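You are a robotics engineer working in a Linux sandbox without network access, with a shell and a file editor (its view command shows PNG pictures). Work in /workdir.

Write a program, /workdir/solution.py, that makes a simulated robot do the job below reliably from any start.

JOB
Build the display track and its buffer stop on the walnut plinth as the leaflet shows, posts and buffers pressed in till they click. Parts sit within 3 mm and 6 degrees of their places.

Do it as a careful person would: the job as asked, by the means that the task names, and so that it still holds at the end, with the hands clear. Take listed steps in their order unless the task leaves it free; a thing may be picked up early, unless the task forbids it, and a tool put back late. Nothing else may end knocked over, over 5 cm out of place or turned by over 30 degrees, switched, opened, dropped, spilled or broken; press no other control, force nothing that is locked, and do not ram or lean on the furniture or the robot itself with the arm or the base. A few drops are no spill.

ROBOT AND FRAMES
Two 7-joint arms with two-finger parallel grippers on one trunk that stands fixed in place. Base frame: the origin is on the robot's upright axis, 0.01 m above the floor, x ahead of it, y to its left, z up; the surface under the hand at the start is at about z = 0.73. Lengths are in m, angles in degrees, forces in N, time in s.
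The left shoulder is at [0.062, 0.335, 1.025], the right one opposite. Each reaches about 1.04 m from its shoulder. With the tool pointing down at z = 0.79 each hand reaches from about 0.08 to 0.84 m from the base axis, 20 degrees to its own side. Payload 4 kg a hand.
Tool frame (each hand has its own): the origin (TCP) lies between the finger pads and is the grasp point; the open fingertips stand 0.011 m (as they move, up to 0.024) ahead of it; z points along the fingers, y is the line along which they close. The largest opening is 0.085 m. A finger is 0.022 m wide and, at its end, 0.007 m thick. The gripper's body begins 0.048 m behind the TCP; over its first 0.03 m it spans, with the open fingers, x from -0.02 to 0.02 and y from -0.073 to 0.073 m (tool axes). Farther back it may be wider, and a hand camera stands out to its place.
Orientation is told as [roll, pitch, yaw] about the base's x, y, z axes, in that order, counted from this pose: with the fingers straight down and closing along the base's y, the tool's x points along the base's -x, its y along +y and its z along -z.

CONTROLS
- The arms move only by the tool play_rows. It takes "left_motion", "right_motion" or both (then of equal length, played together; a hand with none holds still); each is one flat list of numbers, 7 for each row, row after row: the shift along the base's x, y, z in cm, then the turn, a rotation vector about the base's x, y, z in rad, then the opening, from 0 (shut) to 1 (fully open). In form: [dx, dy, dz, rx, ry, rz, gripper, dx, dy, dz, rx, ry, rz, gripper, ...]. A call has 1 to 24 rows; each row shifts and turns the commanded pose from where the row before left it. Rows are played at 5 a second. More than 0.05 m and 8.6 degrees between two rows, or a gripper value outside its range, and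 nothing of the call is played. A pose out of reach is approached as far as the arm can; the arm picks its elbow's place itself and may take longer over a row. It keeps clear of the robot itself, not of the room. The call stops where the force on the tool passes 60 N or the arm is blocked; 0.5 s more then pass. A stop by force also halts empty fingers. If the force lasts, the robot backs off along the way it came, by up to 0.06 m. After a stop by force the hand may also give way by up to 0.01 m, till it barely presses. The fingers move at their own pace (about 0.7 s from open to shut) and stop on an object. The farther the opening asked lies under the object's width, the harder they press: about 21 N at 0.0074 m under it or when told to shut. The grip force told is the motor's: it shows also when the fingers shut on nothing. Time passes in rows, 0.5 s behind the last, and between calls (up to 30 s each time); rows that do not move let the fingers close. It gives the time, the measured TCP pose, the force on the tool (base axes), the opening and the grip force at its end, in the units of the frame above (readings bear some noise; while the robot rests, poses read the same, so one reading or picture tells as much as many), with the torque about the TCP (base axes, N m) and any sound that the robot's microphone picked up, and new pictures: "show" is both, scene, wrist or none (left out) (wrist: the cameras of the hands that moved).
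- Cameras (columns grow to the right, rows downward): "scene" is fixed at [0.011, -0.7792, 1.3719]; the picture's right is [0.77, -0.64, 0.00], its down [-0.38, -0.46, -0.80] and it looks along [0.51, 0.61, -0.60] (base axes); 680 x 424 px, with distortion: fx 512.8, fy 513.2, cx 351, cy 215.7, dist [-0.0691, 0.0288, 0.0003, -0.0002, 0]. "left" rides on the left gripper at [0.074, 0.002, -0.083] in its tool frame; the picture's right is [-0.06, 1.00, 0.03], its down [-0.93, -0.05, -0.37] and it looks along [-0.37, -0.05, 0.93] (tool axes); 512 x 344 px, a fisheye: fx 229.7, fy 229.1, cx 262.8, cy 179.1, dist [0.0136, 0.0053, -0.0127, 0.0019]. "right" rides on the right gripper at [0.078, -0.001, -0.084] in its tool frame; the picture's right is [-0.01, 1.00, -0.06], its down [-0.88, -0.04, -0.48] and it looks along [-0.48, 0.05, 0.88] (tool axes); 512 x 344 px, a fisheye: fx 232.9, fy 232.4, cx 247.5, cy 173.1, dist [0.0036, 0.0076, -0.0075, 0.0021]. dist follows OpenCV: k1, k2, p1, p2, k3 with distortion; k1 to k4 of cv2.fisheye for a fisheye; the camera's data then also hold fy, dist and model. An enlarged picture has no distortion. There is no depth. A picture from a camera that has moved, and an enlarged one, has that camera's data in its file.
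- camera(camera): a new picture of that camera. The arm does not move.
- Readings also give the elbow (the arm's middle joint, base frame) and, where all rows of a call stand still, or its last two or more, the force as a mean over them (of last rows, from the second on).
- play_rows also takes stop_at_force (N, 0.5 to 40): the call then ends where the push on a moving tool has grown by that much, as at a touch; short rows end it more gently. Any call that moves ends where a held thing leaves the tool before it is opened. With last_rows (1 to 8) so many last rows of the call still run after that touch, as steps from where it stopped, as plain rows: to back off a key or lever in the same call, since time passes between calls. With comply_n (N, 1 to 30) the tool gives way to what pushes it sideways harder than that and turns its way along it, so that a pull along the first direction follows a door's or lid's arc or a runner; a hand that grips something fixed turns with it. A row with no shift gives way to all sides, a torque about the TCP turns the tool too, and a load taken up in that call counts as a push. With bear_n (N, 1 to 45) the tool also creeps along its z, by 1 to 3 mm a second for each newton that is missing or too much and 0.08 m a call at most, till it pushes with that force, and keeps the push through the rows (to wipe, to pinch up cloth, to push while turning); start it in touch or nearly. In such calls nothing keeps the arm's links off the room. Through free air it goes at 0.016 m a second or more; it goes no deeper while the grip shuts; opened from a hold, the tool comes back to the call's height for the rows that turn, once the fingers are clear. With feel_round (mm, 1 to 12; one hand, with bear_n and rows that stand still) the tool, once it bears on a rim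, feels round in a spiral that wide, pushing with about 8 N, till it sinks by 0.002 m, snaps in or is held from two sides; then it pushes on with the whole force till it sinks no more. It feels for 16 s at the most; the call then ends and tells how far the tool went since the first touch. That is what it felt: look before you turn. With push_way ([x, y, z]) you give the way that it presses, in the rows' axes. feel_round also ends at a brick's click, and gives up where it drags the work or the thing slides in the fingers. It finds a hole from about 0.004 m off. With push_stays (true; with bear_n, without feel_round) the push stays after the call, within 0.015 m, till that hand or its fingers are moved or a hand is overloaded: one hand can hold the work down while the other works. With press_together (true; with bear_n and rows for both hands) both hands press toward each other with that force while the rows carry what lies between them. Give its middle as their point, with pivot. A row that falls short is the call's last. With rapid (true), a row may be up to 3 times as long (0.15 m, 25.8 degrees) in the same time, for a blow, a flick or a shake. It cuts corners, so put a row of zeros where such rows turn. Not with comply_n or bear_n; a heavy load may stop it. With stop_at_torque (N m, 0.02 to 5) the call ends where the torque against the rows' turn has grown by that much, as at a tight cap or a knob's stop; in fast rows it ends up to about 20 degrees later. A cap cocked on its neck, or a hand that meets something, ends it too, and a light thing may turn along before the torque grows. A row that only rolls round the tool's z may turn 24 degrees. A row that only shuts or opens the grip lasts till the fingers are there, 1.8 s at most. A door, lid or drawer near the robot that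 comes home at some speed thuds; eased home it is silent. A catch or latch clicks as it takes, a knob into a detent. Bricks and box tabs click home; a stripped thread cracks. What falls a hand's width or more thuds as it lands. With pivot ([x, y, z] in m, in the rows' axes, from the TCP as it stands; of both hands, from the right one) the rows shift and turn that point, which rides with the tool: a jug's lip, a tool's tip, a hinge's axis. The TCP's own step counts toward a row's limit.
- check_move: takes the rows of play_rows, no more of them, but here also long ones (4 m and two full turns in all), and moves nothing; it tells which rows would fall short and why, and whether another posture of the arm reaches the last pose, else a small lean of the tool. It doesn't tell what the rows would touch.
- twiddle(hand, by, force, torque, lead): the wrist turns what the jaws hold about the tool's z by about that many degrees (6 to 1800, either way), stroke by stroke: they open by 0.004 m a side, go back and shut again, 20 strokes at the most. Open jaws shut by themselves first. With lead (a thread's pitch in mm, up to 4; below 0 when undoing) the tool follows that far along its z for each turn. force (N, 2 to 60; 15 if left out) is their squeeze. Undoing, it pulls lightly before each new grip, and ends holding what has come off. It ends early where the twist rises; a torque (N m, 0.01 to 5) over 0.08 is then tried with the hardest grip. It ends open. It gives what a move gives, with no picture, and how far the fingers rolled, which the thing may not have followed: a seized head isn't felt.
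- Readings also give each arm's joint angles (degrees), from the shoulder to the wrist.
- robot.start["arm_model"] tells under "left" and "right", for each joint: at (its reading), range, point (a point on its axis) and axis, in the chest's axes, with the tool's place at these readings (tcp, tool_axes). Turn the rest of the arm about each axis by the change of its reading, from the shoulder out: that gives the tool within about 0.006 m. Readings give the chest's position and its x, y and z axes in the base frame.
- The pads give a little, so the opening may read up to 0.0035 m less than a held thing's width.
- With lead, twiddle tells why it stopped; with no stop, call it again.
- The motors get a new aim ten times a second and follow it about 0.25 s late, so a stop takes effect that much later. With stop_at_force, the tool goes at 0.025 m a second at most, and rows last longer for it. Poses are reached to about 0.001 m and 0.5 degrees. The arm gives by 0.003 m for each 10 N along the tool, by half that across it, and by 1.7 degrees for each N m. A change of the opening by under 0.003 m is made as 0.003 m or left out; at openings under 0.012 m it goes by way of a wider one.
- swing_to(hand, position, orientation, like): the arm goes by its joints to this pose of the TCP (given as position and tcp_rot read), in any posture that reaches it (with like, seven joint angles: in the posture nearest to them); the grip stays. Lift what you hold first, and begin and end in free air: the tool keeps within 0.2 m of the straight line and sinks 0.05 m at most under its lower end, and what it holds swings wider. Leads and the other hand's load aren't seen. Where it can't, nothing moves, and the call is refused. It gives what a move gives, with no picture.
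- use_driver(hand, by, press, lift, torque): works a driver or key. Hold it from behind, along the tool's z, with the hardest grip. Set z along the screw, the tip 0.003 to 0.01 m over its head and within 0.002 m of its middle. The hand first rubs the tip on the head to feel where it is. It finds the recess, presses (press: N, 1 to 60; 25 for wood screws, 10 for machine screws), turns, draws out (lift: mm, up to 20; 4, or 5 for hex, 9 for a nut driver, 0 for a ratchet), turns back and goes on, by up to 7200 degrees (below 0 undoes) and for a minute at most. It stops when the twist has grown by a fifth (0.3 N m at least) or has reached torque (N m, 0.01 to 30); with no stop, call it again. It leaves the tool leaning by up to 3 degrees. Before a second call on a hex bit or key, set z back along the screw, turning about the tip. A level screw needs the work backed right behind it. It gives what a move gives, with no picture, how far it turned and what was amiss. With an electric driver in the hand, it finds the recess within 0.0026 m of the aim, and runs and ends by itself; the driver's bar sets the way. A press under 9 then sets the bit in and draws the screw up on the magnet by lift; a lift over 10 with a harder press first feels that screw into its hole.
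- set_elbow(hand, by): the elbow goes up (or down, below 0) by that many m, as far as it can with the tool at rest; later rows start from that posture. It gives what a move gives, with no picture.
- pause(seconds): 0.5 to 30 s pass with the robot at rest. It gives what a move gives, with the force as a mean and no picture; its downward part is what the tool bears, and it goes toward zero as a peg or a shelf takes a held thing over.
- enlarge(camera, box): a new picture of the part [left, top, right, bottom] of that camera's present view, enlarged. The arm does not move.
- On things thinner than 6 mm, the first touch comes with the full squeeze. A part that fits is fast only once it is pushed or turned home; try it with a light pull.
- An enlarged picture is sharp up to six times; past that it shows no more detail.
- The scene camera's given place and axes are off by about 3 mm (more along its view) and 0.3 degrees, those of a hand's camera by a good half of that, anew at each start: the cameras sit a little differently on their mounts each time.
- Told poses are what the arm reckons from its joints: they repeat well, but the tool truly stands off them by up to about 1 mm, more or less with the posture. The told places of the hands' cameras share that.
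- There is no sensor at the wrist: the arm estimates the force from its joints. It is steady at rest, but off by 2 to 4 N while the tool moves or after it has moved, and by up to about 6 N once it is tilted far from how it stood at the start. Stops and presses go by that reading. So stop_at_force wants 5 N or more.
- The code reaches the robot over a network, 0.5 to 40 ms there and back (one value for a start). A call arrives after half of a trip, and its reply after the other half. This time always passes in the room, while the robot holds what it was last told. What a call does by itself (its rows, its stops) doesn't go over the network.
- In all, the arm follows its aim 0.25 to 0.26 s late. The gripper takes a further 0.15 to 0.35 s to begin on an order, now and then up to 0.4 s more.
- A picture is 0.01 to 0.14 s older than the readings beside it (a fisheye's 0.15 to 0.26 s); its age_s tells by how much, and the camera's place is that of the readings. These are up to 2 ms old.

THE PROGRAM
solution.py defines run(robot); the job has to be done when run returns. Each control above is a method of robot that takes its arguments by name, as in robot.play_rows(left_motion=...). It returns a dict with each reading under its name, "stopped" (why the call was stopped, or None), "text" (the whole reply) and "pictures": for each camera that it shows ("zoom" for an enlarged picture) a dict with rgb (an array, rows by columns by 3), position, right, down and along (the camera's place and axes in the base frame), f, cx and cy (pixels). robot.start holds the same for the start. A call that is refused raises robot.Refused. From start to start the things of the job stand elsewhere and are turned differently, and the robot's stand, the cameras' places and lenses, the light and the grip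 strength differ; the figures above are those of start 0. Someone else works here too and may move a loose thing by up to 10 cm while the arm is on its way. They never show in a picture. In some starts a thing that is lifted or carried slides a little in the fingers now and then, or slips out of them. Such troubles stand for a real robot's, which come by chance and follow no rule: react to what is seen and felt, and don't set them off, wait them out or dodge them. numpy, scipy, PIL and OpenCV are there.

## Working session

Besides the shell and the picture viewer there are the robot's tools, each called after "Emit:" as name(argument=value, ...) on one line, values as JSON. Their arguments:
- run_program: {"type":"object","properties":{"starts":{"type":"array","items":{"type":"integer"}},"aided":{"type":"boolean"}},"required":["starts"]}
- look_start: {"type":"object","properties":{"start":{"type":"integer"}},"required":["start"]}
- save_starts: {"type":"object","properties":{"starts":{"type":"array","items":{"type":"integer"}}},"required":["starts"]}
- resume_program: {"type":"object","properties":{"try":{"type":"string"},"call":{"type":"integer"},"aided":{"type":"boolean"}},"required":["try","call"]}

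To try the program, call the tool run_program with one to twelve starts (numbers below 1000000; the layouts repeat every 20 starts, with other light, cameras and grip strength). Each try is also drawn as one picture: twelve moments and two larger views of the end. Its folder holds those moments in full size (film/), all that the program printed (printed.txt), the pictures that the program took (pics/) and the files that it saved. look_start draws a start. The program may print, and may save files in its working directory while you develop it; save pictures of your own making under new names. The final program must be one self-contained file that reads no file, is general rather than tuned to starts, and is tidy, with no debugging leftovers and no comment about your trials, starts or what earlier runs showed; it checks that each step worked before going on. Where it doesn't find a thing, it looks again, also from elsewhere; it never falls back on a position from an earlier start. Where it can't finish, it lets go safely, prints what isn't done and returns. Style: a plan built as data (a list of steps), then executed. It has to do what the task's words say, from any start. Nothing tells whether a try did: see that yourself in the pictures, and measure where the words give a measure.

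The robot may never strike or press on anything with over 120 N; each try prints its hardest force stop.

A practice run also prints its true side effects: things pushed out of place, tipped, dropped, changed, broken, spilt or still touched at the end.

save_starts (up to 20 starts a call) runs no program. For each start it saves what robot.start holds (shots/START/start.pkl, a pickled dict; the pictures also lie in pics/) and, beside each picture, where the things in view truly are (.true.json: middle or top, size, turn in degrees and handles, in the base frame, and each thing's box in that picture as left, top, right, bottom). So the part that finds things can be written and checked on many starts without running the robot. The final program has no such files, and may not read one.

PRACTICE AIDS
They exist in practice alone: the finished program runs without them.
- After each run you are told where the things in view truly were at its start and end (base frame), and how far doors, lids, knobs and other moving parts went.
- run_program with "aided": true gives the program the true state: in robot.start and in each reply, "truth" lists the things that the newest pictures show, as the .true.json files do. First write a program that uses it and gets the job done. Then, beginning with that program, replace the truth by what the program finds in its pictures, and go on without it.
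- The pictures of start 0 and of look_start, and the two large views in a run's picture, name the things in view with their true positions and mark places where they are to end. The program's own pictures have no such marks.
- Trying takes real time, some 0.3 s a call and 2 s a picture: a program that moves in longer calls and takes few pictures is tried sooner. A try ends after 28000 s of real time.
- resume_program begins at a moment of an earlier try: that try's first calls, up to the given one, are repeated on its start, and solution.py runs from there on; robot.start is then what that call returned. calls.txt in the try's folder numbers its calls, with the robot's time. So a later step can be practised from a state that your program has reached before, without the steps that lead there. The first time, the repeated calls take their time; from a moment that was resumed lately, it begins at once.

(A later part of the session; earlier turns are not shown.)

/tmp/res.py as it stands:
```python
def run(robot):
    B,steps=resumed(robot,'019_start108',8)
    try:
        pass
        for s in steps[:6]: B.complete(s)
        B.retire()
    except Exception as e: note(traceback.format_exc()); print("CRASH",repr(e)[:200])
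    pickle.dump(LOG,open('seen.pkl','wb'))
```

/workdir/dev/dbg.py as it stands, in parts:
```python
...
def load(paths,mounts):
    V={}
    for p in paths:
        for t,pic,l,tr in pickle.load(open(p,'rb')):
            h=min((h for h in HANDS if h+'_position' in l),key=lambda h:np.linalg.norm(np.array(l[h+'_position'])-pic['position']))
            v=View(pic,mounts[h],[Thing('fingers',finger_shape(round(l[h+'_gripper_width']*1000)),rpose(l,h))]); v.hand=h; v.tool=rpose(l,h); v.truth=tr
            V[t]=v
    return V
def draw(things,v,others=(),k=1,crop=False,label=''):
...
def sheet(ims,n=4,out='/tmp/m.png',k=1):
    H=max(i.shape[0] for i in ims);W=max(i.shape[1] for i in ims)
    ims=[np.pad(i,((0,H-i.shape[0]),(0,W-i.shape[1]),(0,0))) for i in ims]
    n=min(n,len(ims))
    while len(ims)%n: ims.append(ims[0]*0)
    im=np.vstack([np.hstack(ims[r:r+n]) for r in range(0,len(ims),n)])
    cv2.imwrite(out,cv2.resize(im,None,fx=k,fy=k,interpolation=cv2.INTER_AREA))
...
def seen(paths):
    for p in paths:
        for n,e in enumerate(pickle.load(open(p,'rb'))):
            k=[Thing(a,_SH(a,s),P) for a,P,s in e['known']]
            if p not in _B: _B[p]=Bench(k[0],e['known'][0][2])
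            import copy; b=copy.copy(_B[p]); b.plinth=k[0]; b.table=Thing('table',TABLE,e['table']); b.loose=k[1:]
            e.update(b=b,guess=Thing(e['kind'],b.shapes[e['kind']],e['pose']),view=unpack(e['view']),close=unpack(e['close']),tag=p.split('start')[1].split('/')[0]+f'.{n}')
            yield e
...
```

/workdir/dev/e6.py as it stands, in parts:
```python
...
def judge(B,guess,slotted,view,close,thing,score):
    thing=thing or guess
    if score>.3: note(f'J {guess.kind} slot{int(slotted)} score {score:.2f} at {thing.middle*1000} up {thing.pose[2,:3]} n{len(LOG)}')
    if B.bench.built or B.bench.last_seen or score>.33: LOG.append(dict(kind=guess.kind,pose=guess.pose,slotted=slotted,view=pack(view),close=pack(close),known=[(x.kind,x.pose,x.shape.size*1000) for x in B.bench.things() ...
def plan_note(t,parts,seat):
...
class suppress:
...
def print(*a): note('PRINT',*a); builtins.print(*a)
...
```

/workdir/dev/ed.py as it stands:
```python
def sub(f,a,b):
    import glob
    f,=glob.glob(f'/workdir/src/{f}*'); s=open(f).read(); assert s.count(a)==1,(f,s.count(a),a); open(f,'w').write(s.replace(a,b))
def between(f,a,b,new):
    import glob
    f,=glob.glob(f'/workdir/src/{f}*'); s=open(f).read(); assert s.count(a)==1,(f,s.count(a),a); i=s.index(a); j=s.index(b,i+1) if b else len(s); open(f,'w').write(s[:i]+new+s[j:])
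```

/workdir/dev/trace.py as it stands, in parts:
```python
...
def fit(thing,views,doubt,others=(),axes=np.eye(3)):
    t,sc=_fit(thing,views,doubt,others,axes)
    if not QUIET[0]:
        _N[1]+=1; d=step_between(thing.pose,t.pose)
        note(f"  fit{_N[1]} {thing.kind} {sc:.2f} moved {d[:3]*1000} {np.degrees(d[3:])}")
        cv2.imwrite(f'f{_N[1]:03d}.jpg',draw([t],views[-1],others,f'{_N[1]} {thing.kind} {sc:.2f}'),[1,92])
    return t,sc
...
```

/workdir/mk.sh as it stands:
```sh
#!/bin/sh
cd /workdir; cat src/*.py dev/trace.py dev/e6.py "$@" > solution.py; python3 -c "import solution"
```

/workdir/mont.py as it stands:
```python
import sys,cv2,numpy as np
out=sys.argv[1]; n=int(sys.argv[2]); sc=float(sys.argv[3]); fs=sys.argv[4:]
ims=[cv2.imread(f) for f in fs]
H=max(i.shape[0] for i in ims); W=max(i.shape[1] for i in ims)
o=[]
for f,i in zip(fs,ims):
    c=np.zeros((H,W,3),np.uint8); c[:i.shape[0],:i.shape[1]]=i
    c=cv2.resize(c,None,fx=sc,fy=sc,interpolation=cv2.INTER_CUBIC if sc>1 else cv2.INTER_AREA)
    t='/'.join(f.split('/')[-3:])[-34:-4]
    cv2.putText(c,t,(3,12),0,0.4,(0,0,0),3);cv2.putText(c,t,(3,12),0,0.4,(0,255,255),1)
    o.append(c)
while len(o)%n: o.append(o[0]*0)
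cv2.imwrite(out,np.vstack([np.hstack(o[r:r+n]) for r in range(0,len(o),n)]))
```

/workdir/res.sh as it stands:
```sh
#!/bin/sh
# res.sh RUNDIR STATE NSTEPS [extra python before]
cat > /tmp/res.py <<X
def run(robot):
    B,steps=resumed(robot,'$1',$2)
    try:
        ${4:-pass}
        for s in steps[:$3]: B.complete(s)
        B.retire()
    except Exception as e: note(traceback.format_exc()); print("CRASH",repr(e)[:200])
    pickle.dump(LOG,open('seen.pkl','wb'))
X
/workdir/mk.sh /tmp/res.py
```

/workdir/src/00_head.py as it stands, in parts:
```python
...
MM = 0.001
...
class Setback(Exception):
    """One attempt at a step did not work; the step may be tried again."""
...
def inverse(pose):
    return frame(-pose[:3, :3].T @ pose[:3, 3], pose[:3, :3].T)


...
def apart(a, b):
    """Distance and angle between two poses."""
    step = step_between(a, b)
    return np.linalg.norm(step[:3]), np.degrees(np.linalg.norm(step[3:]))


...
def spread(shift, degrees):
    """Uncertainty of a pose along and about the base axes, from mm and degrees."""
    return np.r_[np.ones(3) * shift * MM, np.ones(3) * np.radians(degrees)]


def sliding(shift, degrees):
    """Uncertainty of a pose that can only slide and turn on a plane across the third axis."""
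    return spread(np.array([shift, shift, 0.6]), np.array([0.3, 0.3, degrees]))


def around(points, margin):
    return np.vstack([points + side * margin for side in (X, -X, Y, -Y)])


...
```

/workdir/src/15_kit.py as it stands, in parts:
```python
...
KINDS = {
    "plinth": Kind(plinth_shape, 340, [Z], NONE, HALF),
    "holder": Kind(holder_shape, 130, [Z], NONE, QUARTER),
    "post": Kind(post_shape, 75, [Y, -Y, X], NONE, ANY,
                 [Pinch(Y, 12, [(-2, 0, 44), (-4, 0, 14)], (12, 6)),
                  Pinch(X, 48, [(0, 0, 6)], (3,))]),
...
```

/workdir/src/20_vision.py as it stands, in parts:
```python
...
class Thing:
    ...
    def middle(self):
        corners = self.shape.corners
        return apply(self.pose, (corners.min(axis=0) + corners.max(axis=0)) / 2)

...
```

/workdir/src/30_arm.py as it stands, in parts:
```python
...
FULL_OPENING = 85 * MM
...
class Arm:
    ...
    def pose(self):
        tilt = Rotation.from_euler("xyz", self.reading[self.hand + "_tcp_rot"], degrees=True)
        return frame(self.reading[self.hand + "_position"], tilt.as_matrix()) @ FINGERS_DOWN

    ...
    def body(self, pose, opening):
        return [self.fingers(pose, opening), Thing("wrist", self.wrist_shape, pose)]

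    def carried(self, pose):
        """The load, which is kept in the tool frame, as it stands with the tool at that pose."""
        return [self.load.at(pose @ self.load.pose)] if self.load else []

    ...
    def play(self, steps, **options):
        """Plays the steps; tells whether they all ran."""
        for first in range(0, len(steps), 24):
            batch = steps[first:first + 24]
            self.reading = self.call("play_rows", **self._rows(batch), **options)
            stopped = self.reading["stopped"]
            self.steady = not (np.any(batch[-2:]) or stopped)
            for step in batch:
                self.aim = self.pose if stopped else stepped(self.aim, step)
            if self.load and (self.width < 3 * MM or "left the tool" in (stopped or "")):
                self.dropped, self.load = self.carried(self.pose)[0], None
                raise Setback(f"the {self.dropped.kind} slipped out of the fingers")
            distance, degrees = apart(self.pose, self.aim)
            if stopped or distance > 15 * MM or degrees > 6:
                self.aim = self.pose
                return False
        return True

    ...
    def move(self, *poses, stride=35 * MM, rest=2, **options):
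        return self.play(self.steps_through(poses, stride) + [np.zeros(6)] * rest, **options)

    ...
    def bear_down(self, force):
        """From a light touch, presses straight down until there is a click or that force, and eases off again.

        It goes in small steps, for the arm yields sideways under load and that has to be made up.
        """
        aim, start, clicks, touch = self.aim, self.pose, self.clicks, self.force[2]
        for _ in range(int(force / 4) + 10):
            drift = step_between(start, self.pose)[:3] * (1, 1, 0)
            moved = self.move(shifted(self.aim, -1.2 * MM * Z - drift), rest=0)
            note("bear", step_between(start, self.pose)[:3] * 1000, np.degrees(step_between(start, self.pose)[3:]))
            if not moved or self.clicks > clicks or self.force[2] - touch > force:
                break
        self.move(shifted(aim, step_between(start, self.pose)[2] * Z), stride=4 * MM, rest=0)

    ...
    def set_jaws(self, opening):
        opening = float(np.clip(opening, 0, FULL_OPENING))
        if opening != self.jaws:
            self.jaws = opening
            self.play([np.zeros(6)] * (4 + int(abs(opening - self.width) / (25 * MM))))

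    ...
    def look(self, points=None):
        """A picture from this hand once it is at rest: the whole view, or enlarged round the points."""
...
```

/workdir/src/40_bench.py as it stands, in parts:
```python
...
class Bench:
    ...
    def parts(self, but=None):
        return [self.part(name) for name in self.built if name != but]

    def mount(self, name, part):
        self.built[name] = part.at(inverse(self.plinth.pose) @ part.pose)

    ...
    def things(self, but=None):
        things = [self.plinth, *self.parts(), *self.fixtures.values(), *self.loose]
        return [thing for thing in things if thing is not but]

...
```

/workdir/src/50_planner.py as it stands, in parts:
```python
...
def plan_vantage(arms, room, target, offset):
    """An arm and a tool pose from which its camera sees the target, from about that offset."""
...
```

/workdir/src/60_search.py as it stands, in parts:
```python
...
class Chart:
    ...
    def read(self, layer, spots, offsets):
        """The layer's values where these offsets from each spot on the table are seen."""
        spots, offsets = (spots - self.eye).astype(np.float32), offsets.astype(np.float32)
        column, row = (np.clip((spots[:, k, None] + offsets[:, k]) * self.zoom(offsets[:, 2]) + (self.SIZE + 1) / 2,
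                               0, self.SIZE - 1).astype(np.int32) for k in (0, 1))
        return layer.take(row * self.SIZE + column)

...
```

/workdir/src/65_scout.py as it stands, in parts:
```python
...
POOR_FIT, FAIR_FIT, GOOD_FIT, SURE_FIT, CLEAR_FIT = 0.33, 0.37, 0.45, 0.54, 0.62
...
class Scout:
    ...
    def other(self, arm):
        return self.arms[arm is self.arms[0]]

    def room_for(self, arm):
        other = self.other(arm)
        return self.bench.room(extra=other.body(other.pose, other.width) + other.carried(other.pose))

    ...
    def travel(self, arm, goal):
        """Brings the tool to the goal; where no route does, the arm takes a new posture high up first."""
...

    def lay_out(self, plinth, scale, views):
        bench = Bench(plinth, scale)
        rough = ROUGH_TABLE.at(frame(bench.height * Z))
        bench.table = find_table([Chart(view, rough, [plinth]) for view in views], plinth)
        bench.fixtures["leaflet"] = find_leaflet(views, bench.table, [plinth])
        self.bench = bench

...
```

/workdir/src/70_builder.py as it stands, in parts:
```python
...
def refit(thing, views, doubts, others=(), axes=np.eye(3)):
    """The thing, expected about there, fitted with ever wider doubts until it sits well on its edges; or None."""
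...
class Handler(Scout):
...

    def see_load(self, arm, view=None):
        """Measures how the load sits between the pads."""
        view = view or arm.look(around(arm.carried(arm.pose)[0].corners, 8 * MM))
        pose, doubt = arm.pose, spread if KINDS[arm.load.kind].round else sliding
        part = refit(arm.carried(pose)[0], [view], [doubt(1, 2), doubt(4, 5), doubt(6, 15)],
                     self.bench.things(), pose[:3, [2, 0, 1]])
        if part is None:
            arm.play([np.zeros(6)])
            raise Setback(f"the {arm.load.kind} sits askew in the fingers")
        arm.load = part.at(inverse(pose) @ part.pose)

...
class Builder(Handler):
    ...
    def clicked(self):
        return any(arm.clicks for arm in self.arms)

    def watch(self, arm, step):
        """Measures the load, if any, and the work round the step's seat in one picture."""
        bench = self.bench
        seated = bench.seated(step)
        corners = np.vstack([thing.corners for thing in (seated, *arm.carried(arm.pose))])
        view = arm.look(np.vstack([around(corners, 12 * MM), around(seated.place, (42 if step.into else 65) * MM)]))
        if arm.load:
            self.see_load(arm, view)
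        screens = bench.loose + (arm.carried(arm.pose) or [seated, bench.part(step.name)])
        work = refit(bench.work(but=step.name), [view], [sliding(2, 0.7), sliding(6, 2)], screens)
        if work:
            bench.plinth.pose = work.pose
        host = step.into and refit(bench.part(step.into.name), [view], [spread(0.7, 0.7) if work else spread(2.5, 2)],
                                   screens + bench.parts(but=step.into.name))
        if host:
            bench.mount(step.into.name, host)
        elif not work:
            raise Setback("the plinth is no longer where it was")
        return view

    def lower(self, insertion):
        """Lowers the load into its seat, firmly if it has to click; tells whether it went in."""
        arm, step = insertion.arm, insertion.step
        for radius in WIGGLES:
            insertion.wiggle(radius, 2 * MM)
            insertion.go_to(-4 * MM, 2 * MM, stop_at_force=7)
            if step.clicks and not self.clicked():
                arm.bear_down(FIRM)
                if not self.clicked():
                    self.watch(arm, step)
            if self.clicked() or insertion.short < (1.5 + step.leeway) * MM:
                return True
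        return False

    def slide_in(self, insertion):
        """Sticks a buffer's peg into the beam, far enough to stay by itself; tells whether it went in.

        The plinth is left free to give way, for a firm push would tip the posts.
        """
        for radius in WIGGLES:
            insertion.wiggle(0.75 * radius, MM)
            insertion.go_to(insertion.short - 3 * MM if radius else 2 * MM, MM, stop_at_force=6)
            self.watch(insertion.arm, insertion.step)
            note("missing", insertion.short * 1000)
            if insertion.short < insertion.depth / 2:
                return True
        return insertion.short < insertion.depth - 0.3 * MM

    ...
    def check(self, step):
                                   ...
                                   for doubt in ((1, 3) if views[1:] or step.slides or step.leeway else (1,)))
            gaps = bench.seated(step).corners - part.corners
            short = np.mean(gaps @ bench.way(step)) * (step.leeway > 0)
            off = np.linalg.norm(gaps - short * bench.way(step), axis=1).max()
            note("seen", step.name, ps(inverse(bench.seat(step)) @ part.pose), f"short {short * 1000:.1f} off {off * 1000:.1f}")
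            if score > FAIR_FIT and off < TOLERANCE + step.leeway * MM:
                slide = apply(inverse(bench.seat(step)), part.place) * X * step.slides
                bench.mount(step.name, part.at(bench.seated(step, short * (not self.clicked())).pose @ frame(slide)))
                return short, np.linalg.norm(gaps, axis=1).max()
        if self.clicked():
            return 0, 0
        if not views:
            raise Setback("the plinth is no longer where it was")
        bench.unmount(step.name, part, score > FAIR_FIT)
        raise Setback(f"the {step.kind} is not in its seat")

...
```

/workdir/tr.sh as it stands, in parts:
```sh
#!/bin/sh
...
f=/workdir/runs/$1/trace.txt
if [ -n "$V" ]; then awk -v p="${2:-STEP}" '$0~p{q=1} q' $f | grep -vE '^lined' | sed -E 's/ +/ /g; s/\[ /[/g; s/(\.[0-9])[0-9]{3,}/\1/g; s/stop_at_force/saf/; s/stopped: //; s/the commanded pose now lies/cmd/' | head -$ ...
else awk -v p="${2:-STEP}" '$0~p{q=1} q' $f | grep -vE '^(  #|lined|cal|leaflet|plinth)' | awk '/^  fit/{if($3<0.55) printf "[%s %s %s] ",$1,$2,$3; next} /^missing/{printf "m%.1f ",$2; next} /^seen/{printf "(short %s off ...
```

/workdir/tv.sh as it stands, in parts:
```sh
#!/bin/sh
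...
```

```bash
cd /workdir && X='^lined|fit|bear|^J' W=130 ./tv.sh 021_start108 "#356" 26; echo; X='^lined|fit|bear|^J|-1.2\]' W=130 ./tv.sh 021_start108 "FOUND state 2" 48 | tail -38
```

```text
#356 r n1 d[-0.3 -0.2 -1.2] -> [604 -15.2 851.3] F[-1.6 0.8 14.2] w11.6 g43.7 
#357 r n1 d[-0.1 0 -1.2] -> [604.4 -15.1 851.3] F[-2.2 0.4 15.1] w11.6 g43.9 
#358 r n1 d[-0.5 -0.1 -1.2] -> [604.4 -15.2 851.2] F[-2.1 0.5 17.7] w11.6 g43.8 
#359 r n1 d[-0.5 0 -1.2] -> [603.9 -15.3 851.1] F[-0.3 0.3 18.5] w11.6 g43.9 
#360 r n1 d[0 0.1 -1.2] -> [604.1 -15.1 851.1] F[-1.7 -0.8 20.4] w11.6 g44 
#361 r n1 d[-0.2 -0.1 0] -> [604.9 -15.4 851.3] F[0.5 -0.2 19.9] w11.6 g43.6 
#362 r n3 d[0 0 30] -> [601.9 -16.5 866.1] F[0.3 1.1 -2] w11.6 g43.6 
seen post 1 [-1.5 -1 3.4] [-3.6 0.6 2.2] short 3.4 off 3.4
#365 r n11 d[-38.8 26.6 89.6] -> [563.7 10.4 956] F[-0.1 1.2 -0.6] w11.6 g44.6 
#366 r n6 -> [563.2 10.9 956] F[0.6 0.7 -0.1] w85.2 g0  heard: thud
seen post 1 [-0.9 -0.5 3.3] [-3.4 0.7 2.3] short 3.3 off 3.5
#369 r n12 d[-86.4 -61.2 -110.5] -> [476.8 -50.3 845.5] F[1.7 -0.2 -0.2] w85.2 g0 
seen post 1 [-0.8 1.9 2.2] [-1.6 0.1 1.8] short 2.2 off 3.9
PRINT post 1: the post is not in its seat
#371 l n1 -> [320.3 499.5 981.9] F[1.2 -0.3 -0.6] w84.8 g0.2 
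#372 r n1 -> [477 -50.2 845.6] F[1.7 -0.2 -0.2] w85.2 g0.1 
#374 r n9 d[60.1 106.6 157.2] -> [537.4 55.7 1002.5] F[0.2 0.5 -0.1] w85.2 g0.1 
STEP post 1 call 375 state 1 cpu 6 missing {'post': 1}
#377 r n7 d[56.9 -123 -18.1] -> [594.5 -67 984.5] F[1.5 1.1 -0.9] w85.2 g0.1 
#384 r n7 d[-94.4 66.5 -43.8] -> [499.6 -0.3 939.9] F[0.2 0.7 -1] w85.2 g0 
#388 r n8 d[10.7 -136.4 -34.8] -> [510.4 -136.4 905.6] F[1.7 1.9 -1] w85.2 g0 
FOUND state 2
PLAN post at [602.95 -198.38 786.09] up [-0 -0 1] right lean 0 c0 -> right lean 0 c1
#392 r n6 -> [510.4 -136.3 905.5] F[1.7 1.9 -1] w25.2 g0.1 
#394 r n7 d[91.5 -63.6 -46.8] -> [602.1 -199.9 858.3] F[0.4 1.8 -1.5] w25.2 g0.1 
#396 r n2 d[1.7 -1.3 -17] -> [603.4 -201.5 841.1] F[0.4 1.2 -1.1] w25.2 g0 

#405 r n2 d[-1.1 0.8 -4.3] -> [598.1 -15.7 826.9] F[0.7 0.9 -0.7] w11.6 g43.9 
#406 r n2 d[0.3 0.5 -2.2] -> [598.9 -14.8 824.4] F[0.6 1 -1.1] w11.6 g44 
#407 r n8 d[0 0.1 -14.2] saf7 -> [598.7 -14.3 824] F[0.8 1.5 -0.5] w11.6 g44.1  FORCE@5
missing 9.9
#421 r n1 d[0.3 0.5 0] -> [599.1 -13.4 819.7] F[-0.3 -3.5 18.8] w11.6 g44 
#422 r n2 -> [599.1 -13.4 819.7] F[-0.1 -3.4 18.2] w11.6 g43.9 
#424 r n24 d[0 0 -2] -> [599.4 -13.2 819.2] F[-1.3 -4.4 17.3] w11.6 g43.5 
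#425 r n7 d[0 0.1 -13.2] saf7 -> [599.2 -13.3 819.7] F[-0.5 0.2 0.7] w11.6 g43.9  FORCE@4
missing 9.7
#439 r n1 d[-0.1 0 0] -> [599.3 -13.2 819.4] F[-5.5 -3.2 22.1] w11.6 g44 
#440 r n2 -> [599.4 -13.2 819.4] F[-5.5 -3.2 22] w11.6 g43.9 
#442 r n24 d[0 0 -2] -> [599.8 -13.1 815] F[-4.2 -2.9 19.6] w11.6 g44  heard: snap
#443 r n4 d[0 0.1 -8] saf7 -> [599.3 -13.3 815.1] F[2.1 2 -0.9] w11.6 g43.7  FORCE@4
missing 4.1
#444 r n4 -> [598.1 -13 815] F[1.2 1.2 -1.8] w18.4 g0 
#445 r n6 d[-0.2 1.7 45] -> [598.1 -11.6 859.9] F[-0.3 1.5 -1.1] w18.4 g0.1 
seen post 1 [0.1 0.1 2.5] [-0.1 1.2 0.1] short 2.5 off 1.5
#447 r n4 -> [598 -11.6 859.7] F[-0.5 1.5 -1.1] w21.6 g0.1 
#449 r n24 d[1.1 -14.2 7.8] -> [597.6 -26.2 866] F[-0.1 0.5 -1.7] w21.6 g0 
#450 r n2 -> [597.4 -25.8 866.2] F[0.4 0.4 -1.5] w21.6 g0 
#452 r n2 d[-0.2 1.9 -19.7] -> [597.2 -23.8 846.6] F[0 0.7 0] w21.6 g0.1 
#453 r n1 d[1.8 -0.1 -23.8] saf8 -> [599.1 -25.2 822.1] F[1.2 0.8 -1.9] w21.6 g0 
#454 r n4 -> [599.2 -25.2 823.2] F[0.7 0.9 -1] w11.6 g43.7 
#455 r n4 -> [599.3 -23.9 823.2] F[1 1.4 -1] w21.6 g0.1 
#456 r n6 d[-0.1 -0 45] -> [598.9 -24.1 867.9] F[1.7 0.2 -2.5] w21.6 g0 
seen post 1 [-0.2 -0 0.1] [-0 -0.2 -0.2] short 0.1 off 0.4
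STEP post 2 call 457 state 3 cpu 26 missing {'post': 1}
#459 r n6 d[25.7 -49.4 113.8] -> [624.8 -74.1 982.3] F[0.7 1.6 -1] w21.6 g0.2 
#460 r n6 -> [625 -74.2 982.2] F[1.2 1.2 -0.9] w85.2 g0.2 
#468 r n7 d[-96.9 70.7 -29.7] -> [528.2 -3.5 952.8] F[0.7 -0.7 -0.2] w85.2 g0 
#472 r n8 d[12.3 -140.4 -39.7] -> [540.5 -143.3 912.8] F[0.7 1.1 -0.9] w85.2 g0.1 
#478 r n9 d[-62.9 193.3 68.9] -> [476.9 48.9 981.3] F[-0.2 0.9 -0.4] w85.2 g0.1 
#484 r n12 d[33.2 -307.9 0.4] -> [510.4 -258.5 981.6] F[0 2 -0.4] w85.2 g0.1 
#491 r n8 d[189.2 14.7 2.8] -> [699.1 -244.3 983.7] F[0.4 0.9 -0.9] w85.2 g0 
#496 r n16 d[-379.1 -255.7 -1.4] -> [319.4 -500.5 983] F[1.6 1.1 -0.2] w85.2 g0 
#498 l n7 d[158.8 7 -5.5] -> [479 506.6 976.2] F[2.1 -0.6 -0.6] w84.8 g0 
#504 l n8 d[187.3 -0.6 3.2] -> [666.6 505.6 979.2] F[-0.1 -0.8 0.5] w84.8 g0 
#510 l n12 d[-66.9 -332.6 0.2] -> [599.2 172.6 979.9] F[1.3 0.5 -0.2] w84.8 g0.1 
```

```bash
cd /workdir && X='^lined|bear|^J|-1.2\]' W=130 ./tv.sh 021_start108 "#402" 42 | grep -E "^fit|#42[2-4]|#44[04]|seen|missing"; ls runs/021_start108/film
```

```text
00_0s.png
01_92s.png
02_145s.png
03_287s.png
04_563s.png
05_776s.png
06_1067s.png
07_1316s.png
08_1801s.png
09_2456s.png
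10_2728s.png
11_3184s.png
```

```bash
cd /workdir && X='^lined|bear|^J|-1.2\]' W=130 ./tv.sh 021_start108 "#396" 70 | grep -E "^fit|#42[2-4]|#44[04]|seen|missing" | head -36
```

```text
fit68 post 0.52 [-1.4 2.2 0.5] [2.3 0.1 -0.2]
fit69 post 0.53 [-1.4 2.2 0.7] [2.5 0.2 -0.2]
fit70 post 0.51 [-1.4 1.6 2.9] [3.6 0.2 -0.1]
fit71 work 0.70 [0.5 -2 -0.2] [0.2 0.1 -0.1]
fit72 post 0.57 [0.4 0.2 0.2] [0 0.1 -0.1]
fit73 post 0.56 [0.4 0.2 0.2] [0 0.1 -0.1]
fit74 post 0.45 [0.6 -4.3 6.1] [-14.2 -0.5 0]
fit75 work 0.65 [-0.1 0.2 -0.4] [0.3 0 0.1]
missing 9.9
#422 r n2 -> [599.1 -13.4 819.7] F[-0.1 -3.4 18.2] w11.6 g43.9 
fit76 post 0.53 [0.1 0.1 -0.1] [0.1 0 -0]
fit77 post 0.58 [0.2 -1.9 4.3] [-3.8 -0.2 -0]
fit78 post 0.52 [0.2 -1.6 1.5] [-0.5 -0 -0.1]
fit79 work 0.62 [0.3 1.4 -0.4] [0.3 -0.1 0.3]
#424 r n24 d[0 0 -2] -> [599.4 -13.2 819.2] F[-1.3 -4.4 17.3] w11.6 g43.5 
missing 9.7
#440 r n2 -> [599.4 -13.2 819.4] F[-5.5 -3.2 22] w11.6 g43.9 
fit80 post 0.51 [0 -0.3 0.5] [-1.9 -0.1 0]
fit81 post 0.58 [0 -0 -1.1] [-3.2 -0.2 0.1]
fit82 post 0.50 [0 0.3 -2.9] [2.5 0.1 -0.1]
fit83 work 0.63 [0.1 0.4 -0.4] [0.3 -0 -0]
missing 4.1
#444 r n4 -> [598.1 -13 815] F[1.2 1.2 -1.8] w18.4 g0 
fit84 work 0.61 [-0.2 0 -0.4] [0.2 0.1 -0.3]
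fit85 work 0.60 [-0.2 0 -0.4] [0.2 0.1 -0.3]
fit86 post 0.55 [0.1 0.1 0.9] [0.1 0 0.1]
fit87 post 0.58 [0.1 -0.1 2.5] [1.2 0.1 0.1]
seen post 1 [0.1 0.1 2.5] [-0.1 1.2 0.1] short 2.5 off 1.5
fit88 work 0.72 [0 1.5 0.2] [-0.1 0 -0]
fit89 work 0.72 [0.4 0.1 0.3] [-0.1 0 -0]
fit90 post 0.58 [-0 0.2 0.1] [-0.2 0 -0.2]
fit91 post 0.58 [-0 0.4 0.4] [-0.1 0 -0.3]
seen post 1 [-0.2 -0 0.1] [-0 -0.2 -0.2] short 0.1 off 0.4
STEP post 2 call 457 state 3 cpu 26 missing {'post': 1}
```

```bash
cd /workdir/runs/021_start108 && python3 ../../mont.py /tmp/m.png 2 1.3 f076.jpg f077.jpg f086.jpg f087.jpg
```

```text
(no output)
```

View /tmp/m.png

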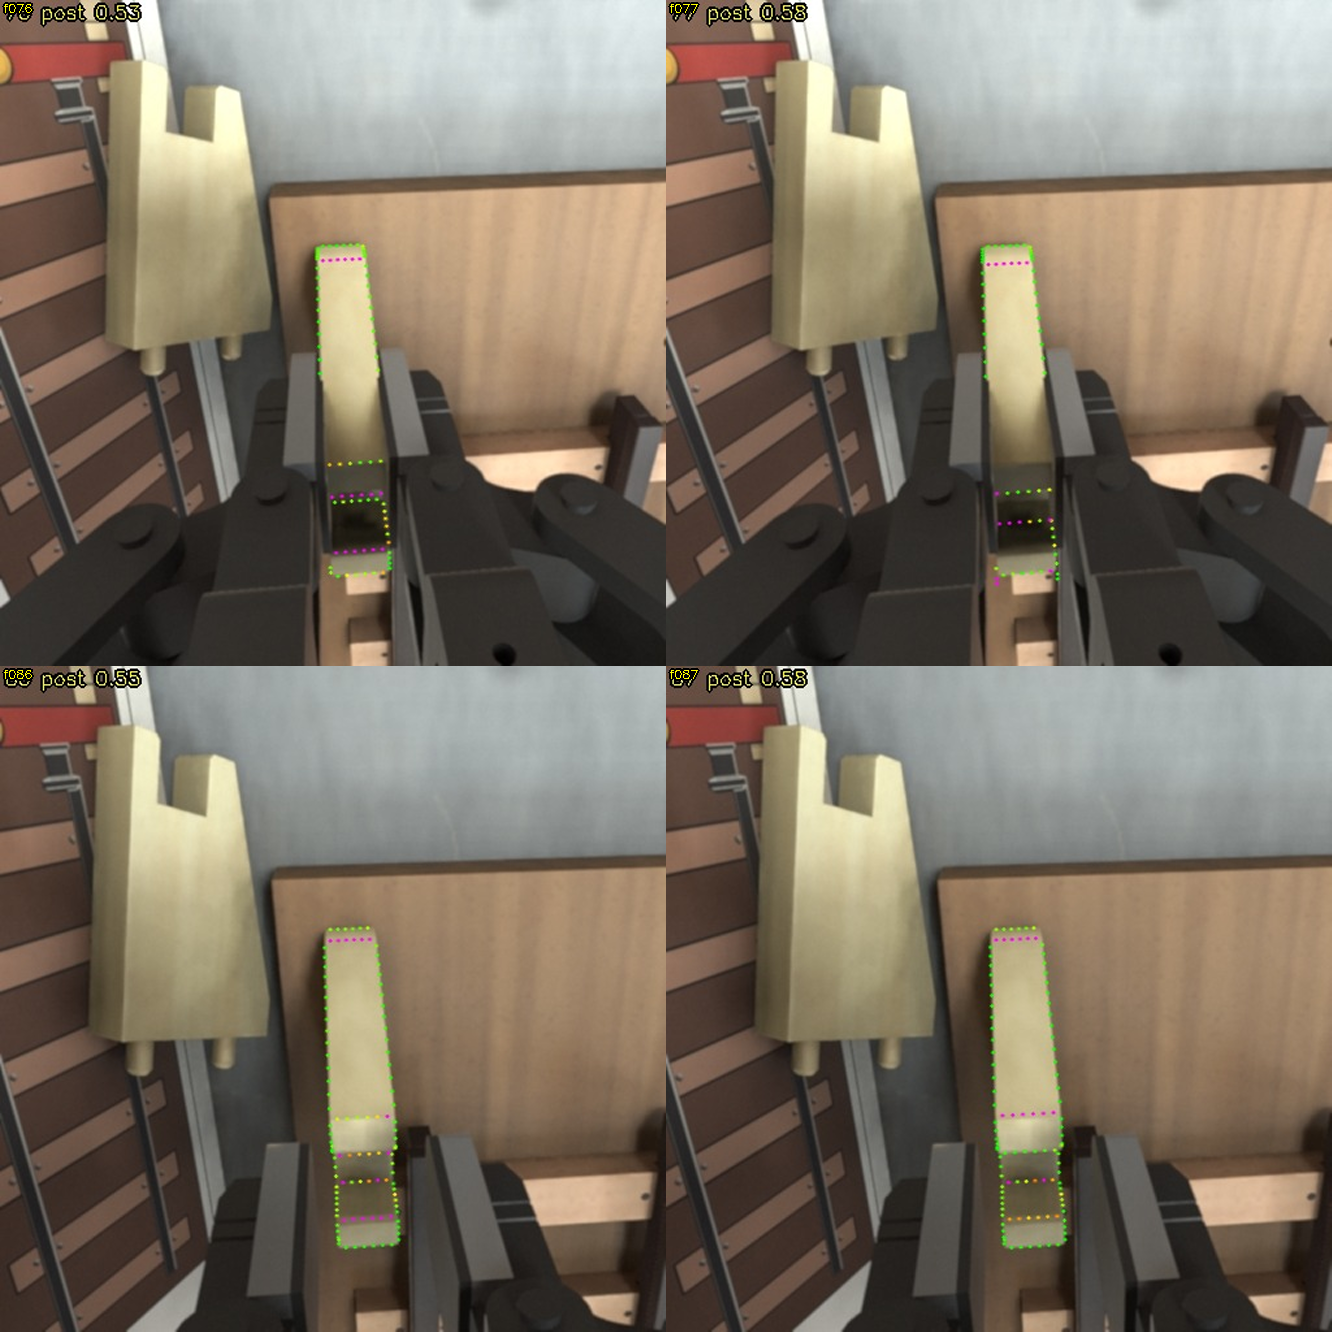

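```bash
cd /workdir && export OMP_NUM_THREADS=1 && python3 - <<'E'
exec(open('dev/dbg.py').read())
ims=[]
for e in seen(['runs/021_start108/seen.pkl']):
    g=e['guess']
    if e['kind']=='post' and abs(g.middle[1]+.04)<.08 and not e['slotted']==1:
        print(e['tag'],e['slotted'],g.middle*1000,g.pose[2,:3],[k for k in e if k not in('b','view','close','known','guess','pose')],e.get('score'))
        ims.append(draw([g],e['close'],e['b'].things(),label=e['tag']))
sheet(ims[:6],3,k=.6)
E
```

```text
bash:  6591 Killed                     python3 - <<'E'
exec(open('dev/dbg.py').read())
ims=[]
for e in seen(['runs/021_start108/seen.pkl']):
    g=e['guess']
    if e['kind']=='post' and abs(g.middle[1]+.04)<.08 and not e['slotted']==1:
        print(e['tag'],e['slotted'],g.middle*1000,g.pose[2,:3],[k for k in e if k not in('b','view','close','known','guess','pose')],e.get('score'))
        ims.append(draw([g],e['close'],e['b'].things(),label=e['tag']))
sheet(ims[:6],3,k=.6)
E
```

View /tmp/m.png

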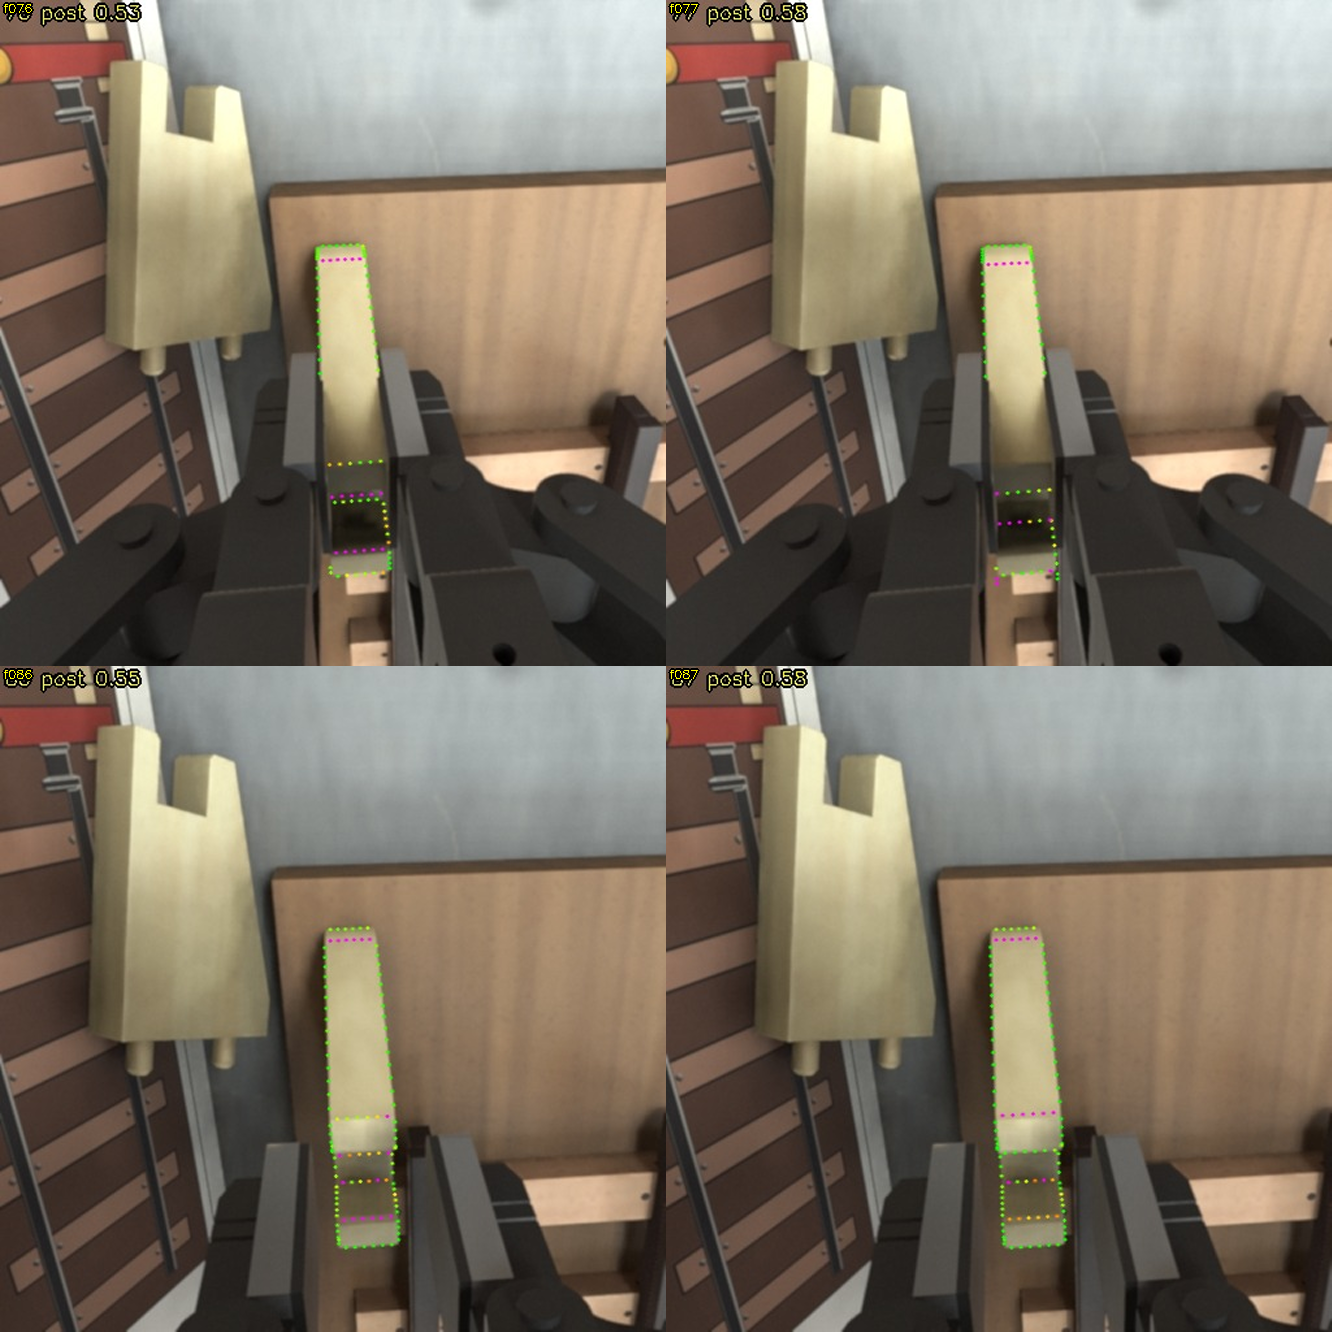

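```bash
cd /workdir && free -m | head -2; cat /sys/fs/cgroup/memory.max 2>/dev/null; df -h . | tail -1; ls -la runs/021_start108/seen.pkl; ls runs/021_start108/pics | grep -E "right.png" | head -8 | tr '\n' ' '; python3 -c "
import cv2,glob,numpy as np
d='/workdir/runs/021_start108/'
f=sorted(glob.glob(d+'pics/*_right.png'),key=lambda s:int(s.split('/')[-1].split('_')[0]))
cv2.imwrite('/tmp/m.png',np.hstack([cv2.imread(f[k]) for k in (4,5)]))"
```

```text
               total        used        free      shared  buff/cache   available
Mem:            3983         276        3793          13          75        3707
/dev/vda        252G  5.1G   77G   7% /
-rw-r--r-- 1 agent agent 654539019 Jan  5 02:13 runs/021_start108/seen.pkl
1002_right.png 1032_right.png 1037_right.png 1068_right.png 1071_right.png 1074_right.png 1128_right.png 1134_right.png 
```

View /tmp/m.png

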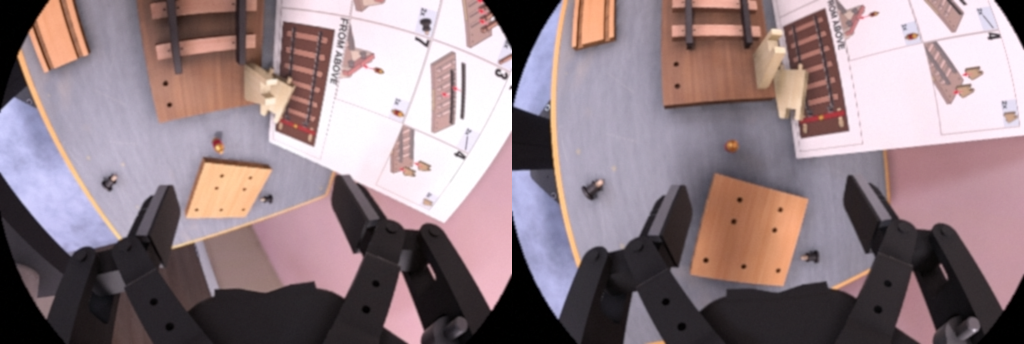

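```bash
cd /workdir && export OMP_NUM_THREADS=1 && python3 - <<'E'
import pickle
L=pickle.load(open('runs/021_start108/seen.pkl','rb'))
K=[e for e in L if e['kind']=='post' and abs(e['pose'][1,3]+.04)<.1 and e['slotted']!=1]
print(len(L),len(K)); pickle.dump(K[:20],open('runs/021_start108/seen.pkl','wb'))
exec(open('dev/ed.py').read())
sub('30','if stopped or distance > 15 * MM or degrees > 6:','if stopped or max(distance / (15 * MM), degrees / 6) > 1 + np.linalg.norm(self.force) / 15:')
sub('30','''range(int(force / 4) + 10)''','''range(int(force / 2) + 6)''')
sub('30','-1.2 * MM * Z - drift','-2 * MM * Z - drift')
sub('65','''    def lay_out(''','''    def look_from_aside(self, holder):
        """A picture of what one hand holds, taken by the other from across the pads."""
        arm, part = self.other(holder), holder.carried(holder.pose)[0]
        across = holder.pose[:3, 1] * np.sign(holder.pose[:3, 1] @ (-1, arm.side, 0))
        _, tool = plan_vantage([arm], self.room_for(arm), part.middle, 0.18 * across + (0, 0.07 * arm.side, 0.15))
        if apart(arm.pose, tool)[0] > 40 * MM:
            self.travel(arm, tool)
            arm.set_jaws(FULL_OPENING)
        view = arm.look(around(part.corners, 45 * MM))
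        view.riders += holder.body(holder.pose, holder.width)
        work = self.bench.work()
        seen, score = fit(work, [view], spread(1.5, 0.3), [part])
        if score > FAIR_FIT:
            view.told = work.pose @ inverse(seen.pose) @ view.told
        return view

    def lay_out(''')
between('70','''    def see_load(''','''        if part is None:''','''    def see_load(self, arm, views=()):
        """Measures how the load sits between the pads."""
        views = views or [arm.look(around(arm.carried(arm.pose)[0].corners, 8 * MM))]
        pose, doubt = arm.pose, spread if KINDS[arm.load.kind].round else sliding
        part = refit(arm.carried(pose)[0], views, [doubt(1, 2), doubt(4, 5), doubt(6, 15)],
                     self.bench.things(), pose[:3, [2, 0, 1]])
''')
between('70','''    def watch(''','''    def lower(''','''    def watch(self, arm, step):
        """Measures the work round the step's seat; gives the picture, which shows the arm's load too."""
        bench = self.bench
        seated = bench.seated(step)
        corners = np.vstack([thing.corners for thing in (seated, *arm.carried(arm.pose))])
        view = arm.look(np.vstack([around(corners, 12 * MM), around(seated.place, (42 if step.into else 65) * MM)]))
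        screens = bench.loose + (arm.carried(arm.pose) or [seated, bench.part(step.name)])
        work = refit(bench.work(but=step.name), [view], [sliding(2, 0.7), sliding(6, 2)], screens)
        if work:
            bench.plinth.pose = work.pose
        host = step.into and refit(bench.part(step.into.name), [view], [spread(0.7, 0.7) if work else spread(2.5, 2)],
                                   screens + bench.parts(but=step.into.name))
        if host:
            bench.mount(step.into.name, host)
        elif not work:
            raise Setback("the plinth is no longer where it was")
        return view

    def take_aim(self, arm, step, from_aside=False):
        """Measures the seat and the load; with the other hand's camera too, where one view is not enough."""
        views = [self.watch(arm, step)]
        if from_aside or step.kind == "post":
            with suppress(Setback):
                views.append(self.look_from_aside(arm))
        self.see_load(arm, views)

''')
sub('70','''                if not self.clicked():
                    self.watch(arm, step)''','''                if not self.clicked():
                    self.take_aim(arm, step)''')
sub('70','self.watch(insertion.arm, insertion.step)','self.take_aim(insertion.arm, insertion.step)')
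sub('70','''        self.watch(arm, step)
        for hand in self.arms:
            hand.clicks = 0
        for _ in range(3):
            arm.move(insertion.tool(insertion.depth + 7 * MM), stride=10 * MM)
            self.watch(arm, step)
''','''        self.take_aim(arm, step)
        for hand in self.arms:
            hand.clicks = 0
        for retry in range(3):
            arm.move(insertion.tool(insertion.depth + 7 * MM), stride=10 * MM)
            self.take_aim(arm, step, from_aside=retry > 0)
''')
sub('70','return short, np.linalg.norm(gaps, axis=1).max()','return (0, off) if self.clicked() else (short, np.linalg.norm(gaps, axis=1).max())')
E
sed -i 's/if B.bench.built or B.bench.last_seen or score>.33: LOG/if len(LOG)<130 and (B.bench.built or B.bench.last_seen or score>.33): LOG/' dev/e6.py
./res.sh 019_start108 8 6 "globals().update(TRIES=2)"
```

```text
674 83
```

Emit:
resume_program(try="019_start108", call=301)

```text
start 108: the program ran to its end; ended at 799 s after 295 calls; force stops 0; side effects: none; picture: runs/022_start108/film.png
truly, at the start (base frame, m): walnut track plinth middle [0.546, 0.114, 0.751], turned -86.0 degrees; oak sleeper middle [0.389, 0.294, 0.749], turned -52.0 degrees; oak sleeper middle [0.514, 0.459, 0.749], turned -179.0 degrees; oak sleeper middle [0.379, 0.529, 0.749], turned -35.0 degrees; oak sleeper middle [0.416, -0.258, 0.749], turned 38.0 degrees; oak sleeper middle [0.629, 0.463, 0.749], turned -131.0 degrees; oak sleeper middle [0.719, 0.378, 0.749], turned -103.0 degrees; black rail middle [0.367, 0.093, 0.756], turned -83.0 degrees; black rail middle [0.404, 0.098, 0.756], turned -83.0 degrees; red stop beam middle [0.446, 0.368, 0.748], turned -14.0 degrees; brass stop lantern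 middle [0.557, -0.105, 0.759], turned 161.0 degrees; buffer stop post middle [0.555, -0.18, 0.784], turned 67.0 degrees; buffer stop post middle [0.605, -0.201, 0.784], turned 67.0 degrees; black buffer middle [0.393, -0.134, 0.749], turned 78.0 degrees; black buffer middle [0.65, -0.27, 0.749], turned -143.0 degrees; grooved rail holder middle [0.385, 0.096, 0.747], turned -83.0 degrees
truly, at the end (base frame, m): walnut track plinth middle [0.548, 0.088, 0.751], turned -86.0 degrees; oak sleeper middle [0.539, 0.222, 0.763], turned -86.0 degrees; oak sleeper middle [0.547, 0.096, 0.763], turned 94.0 degrees; oak sleeper middle [0.542, 0.18, 0.763], turned -86.0 degrees; oak sleeper middle [0.55, 0.054, 0.763], turned -86.0 degrees; oak sleeper middle [0.544, 0.138, 0.763], turned -86.0 degrees; oak sleeper middle [0.553, 0.011, 0.763], turned 94.0 degrees; black rail middle [0.511, 0.114, 0.774], turned -86.0 degrees; black rail middle [0.58, 0.118, 0.774], turned -86.0 degrees; red stop beam middle [0.555, -0.031, 0.817], turned -177.0 degrees; brass stop lantern middle [0.555, -0.03, 0.837], turned 102.0 degrees; buffer stop post middle [0.606, -0.037, 0.788], turned -86.0 degrees; buffer stop post middle [0.506, -0.043, 0.788], turned -86.0 degrees; black buffer middle [0.526, -0.022, 0.817], turned 5.0 degrees; black buffer middle [0.583, -0.018, 0.817], turned 5.0 degrees; black pin cap middle [0.48, 0.595, 0.749], turned -126.0 degrees
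```

```bash
cd /workdir && sed -i "s/(  #|lined|cal|leaflet|plinth)/(  #|lined|cal|leaflet|plinth|bear)/" tr.sh && W=700 ./tr.sh 022_start108 "STEP post 1" 12
```

```text
STEP post 1 call 301 state 0 cpu 1 | PLAN post at [554 -177 785 ] up [-0. -0. 1.] right lean 0 c0 -> right lean 0 c0 | [fit1 post 0.37] [fit2 post 0.50] check: left hand would fall short: row 23, 24 (row 23: the arm would meet the other arm; short by 0.022 m and 7.0 degrees; no clear posture reaches the last pose from here; it does with the tool turned by [1.0, -15.0, 3.0] degrees about the base axes) | check: left hand would fall short: row 21, 22, 23, 24 (row 21: the arm would meet the other arm; short by 0.024 m and 7.0 degrees; no clear posture reaches the last pose from here; it does with the tool turned by [1.0, -15.0, 3.0] degrees about the base axes) | check: left hand would fall sho
STEP post 2 call 381 state 1 cpu 3 | PLAN post at [602 -198 786] up [-0. -0. 1.] right lean 0 c0 -> right lean 0 c4 | [fit18 post 0.39] [fit19 post 0.49] [fit22 post 0.49] [fit23 post 0.51] [fit24 post 0.51] m9.5 [fit31 post 0.52] [fit32 post 0.54] (short 2.8 off 1.4) 
STEP beam call 417 state 2 cpu 5 | PLAN beam at [446 368 749] up [0.01 1. -0.01] left lean 15 c57 -> right lean 0 c7 MEET [418 -33.94 817] | check: left hand would fall short: row 6, 7, 8, 9, 10, 11, 12, 13 (row 6: joint 4, 7 at its end (1 is at the shoulder); short by 0.011 m and 2.0 degrees; another posture of the arm reaches the last pose) | check: left hand would fall short: row 13, 14, 15, 16, 17 (row 13: joint 4 at its end (1 is at the shoulder); short by 0.025 m and 14.0 degrees; another posture of the arm reaches the last pose) | check: left hand would fall short: row 7, 8, 9, 10, 11, 12, 13, 15, 16 (row 7: joint 4, 7 at its end (1 is at the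 shoulder); short by 0.033 m and 8.0 degree
STEP buffer 1 call 458 state 3 cpu 10 | PLAN buffer at [650 -267 749] up [0.98 -0. 0.19] right lean 11 c4 -> right lean 0 c1 | [fit56 beam 0.00] m2.4 [fit65 beam 0.00] [fit66 buffer 0.53] [fit67 buffer 0.53] [fit68 buffer 0.53] m6.0 m2.3 [fit70 beam 0.00] [fit71 buffer 0.52] [fit72 buffer 0.52] [fit73 buffer 0.52] m5.8 m2.2 [fit75 beam 0.00] [fit76 buffer 0.53] [fit77 buffer 0.53] [fit78 buffer 0.53] m5.5 [fit81 buffer 0.16] [fit83 buffer 0.18] [fit85 buffer 0.20] (short 6.0 off 1.5) [fit93 work 0.49] [fit94 work 0.48] (short -0.5 off 1.5) 
STEP buffer 2 call 517 state 4 cpu 16 | PLAN buffer at [393 -133 750] up [0.98 0. 0.19] right lean 11 c4 -> right lean 0 c3 | [fit98 work 0.51] [fit99 work 0.51] m2.5 m8.0 m4.2 m8.0 m3.5 [fit115 work 0.46] [fit116 work 0.48] m7.8 [fit122 buffer 0.20] [fit123 buffer 0.26] [fit124 buffer 0.21] [fit126 buffer 0.29] (short 7.9 off 1.6) [fit135 work 0.47] [fit136 work 0.48] (short 0.6 off 0.9) 
STEP lantern call 573 state 5 cpu 22 | PLAN lantern at [555 -102 759] up [-0. 0. 1.] right lean 0 c0 -> right lean 0 c0 | [fit140 work 0.35] [fit141 work 0.35] [fit144 work 0.29] [fit145 work 0.29] m1.4 [fit148 work 0.28] [fit149 work 0.28] (short 0.0 off 0.7) 
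```

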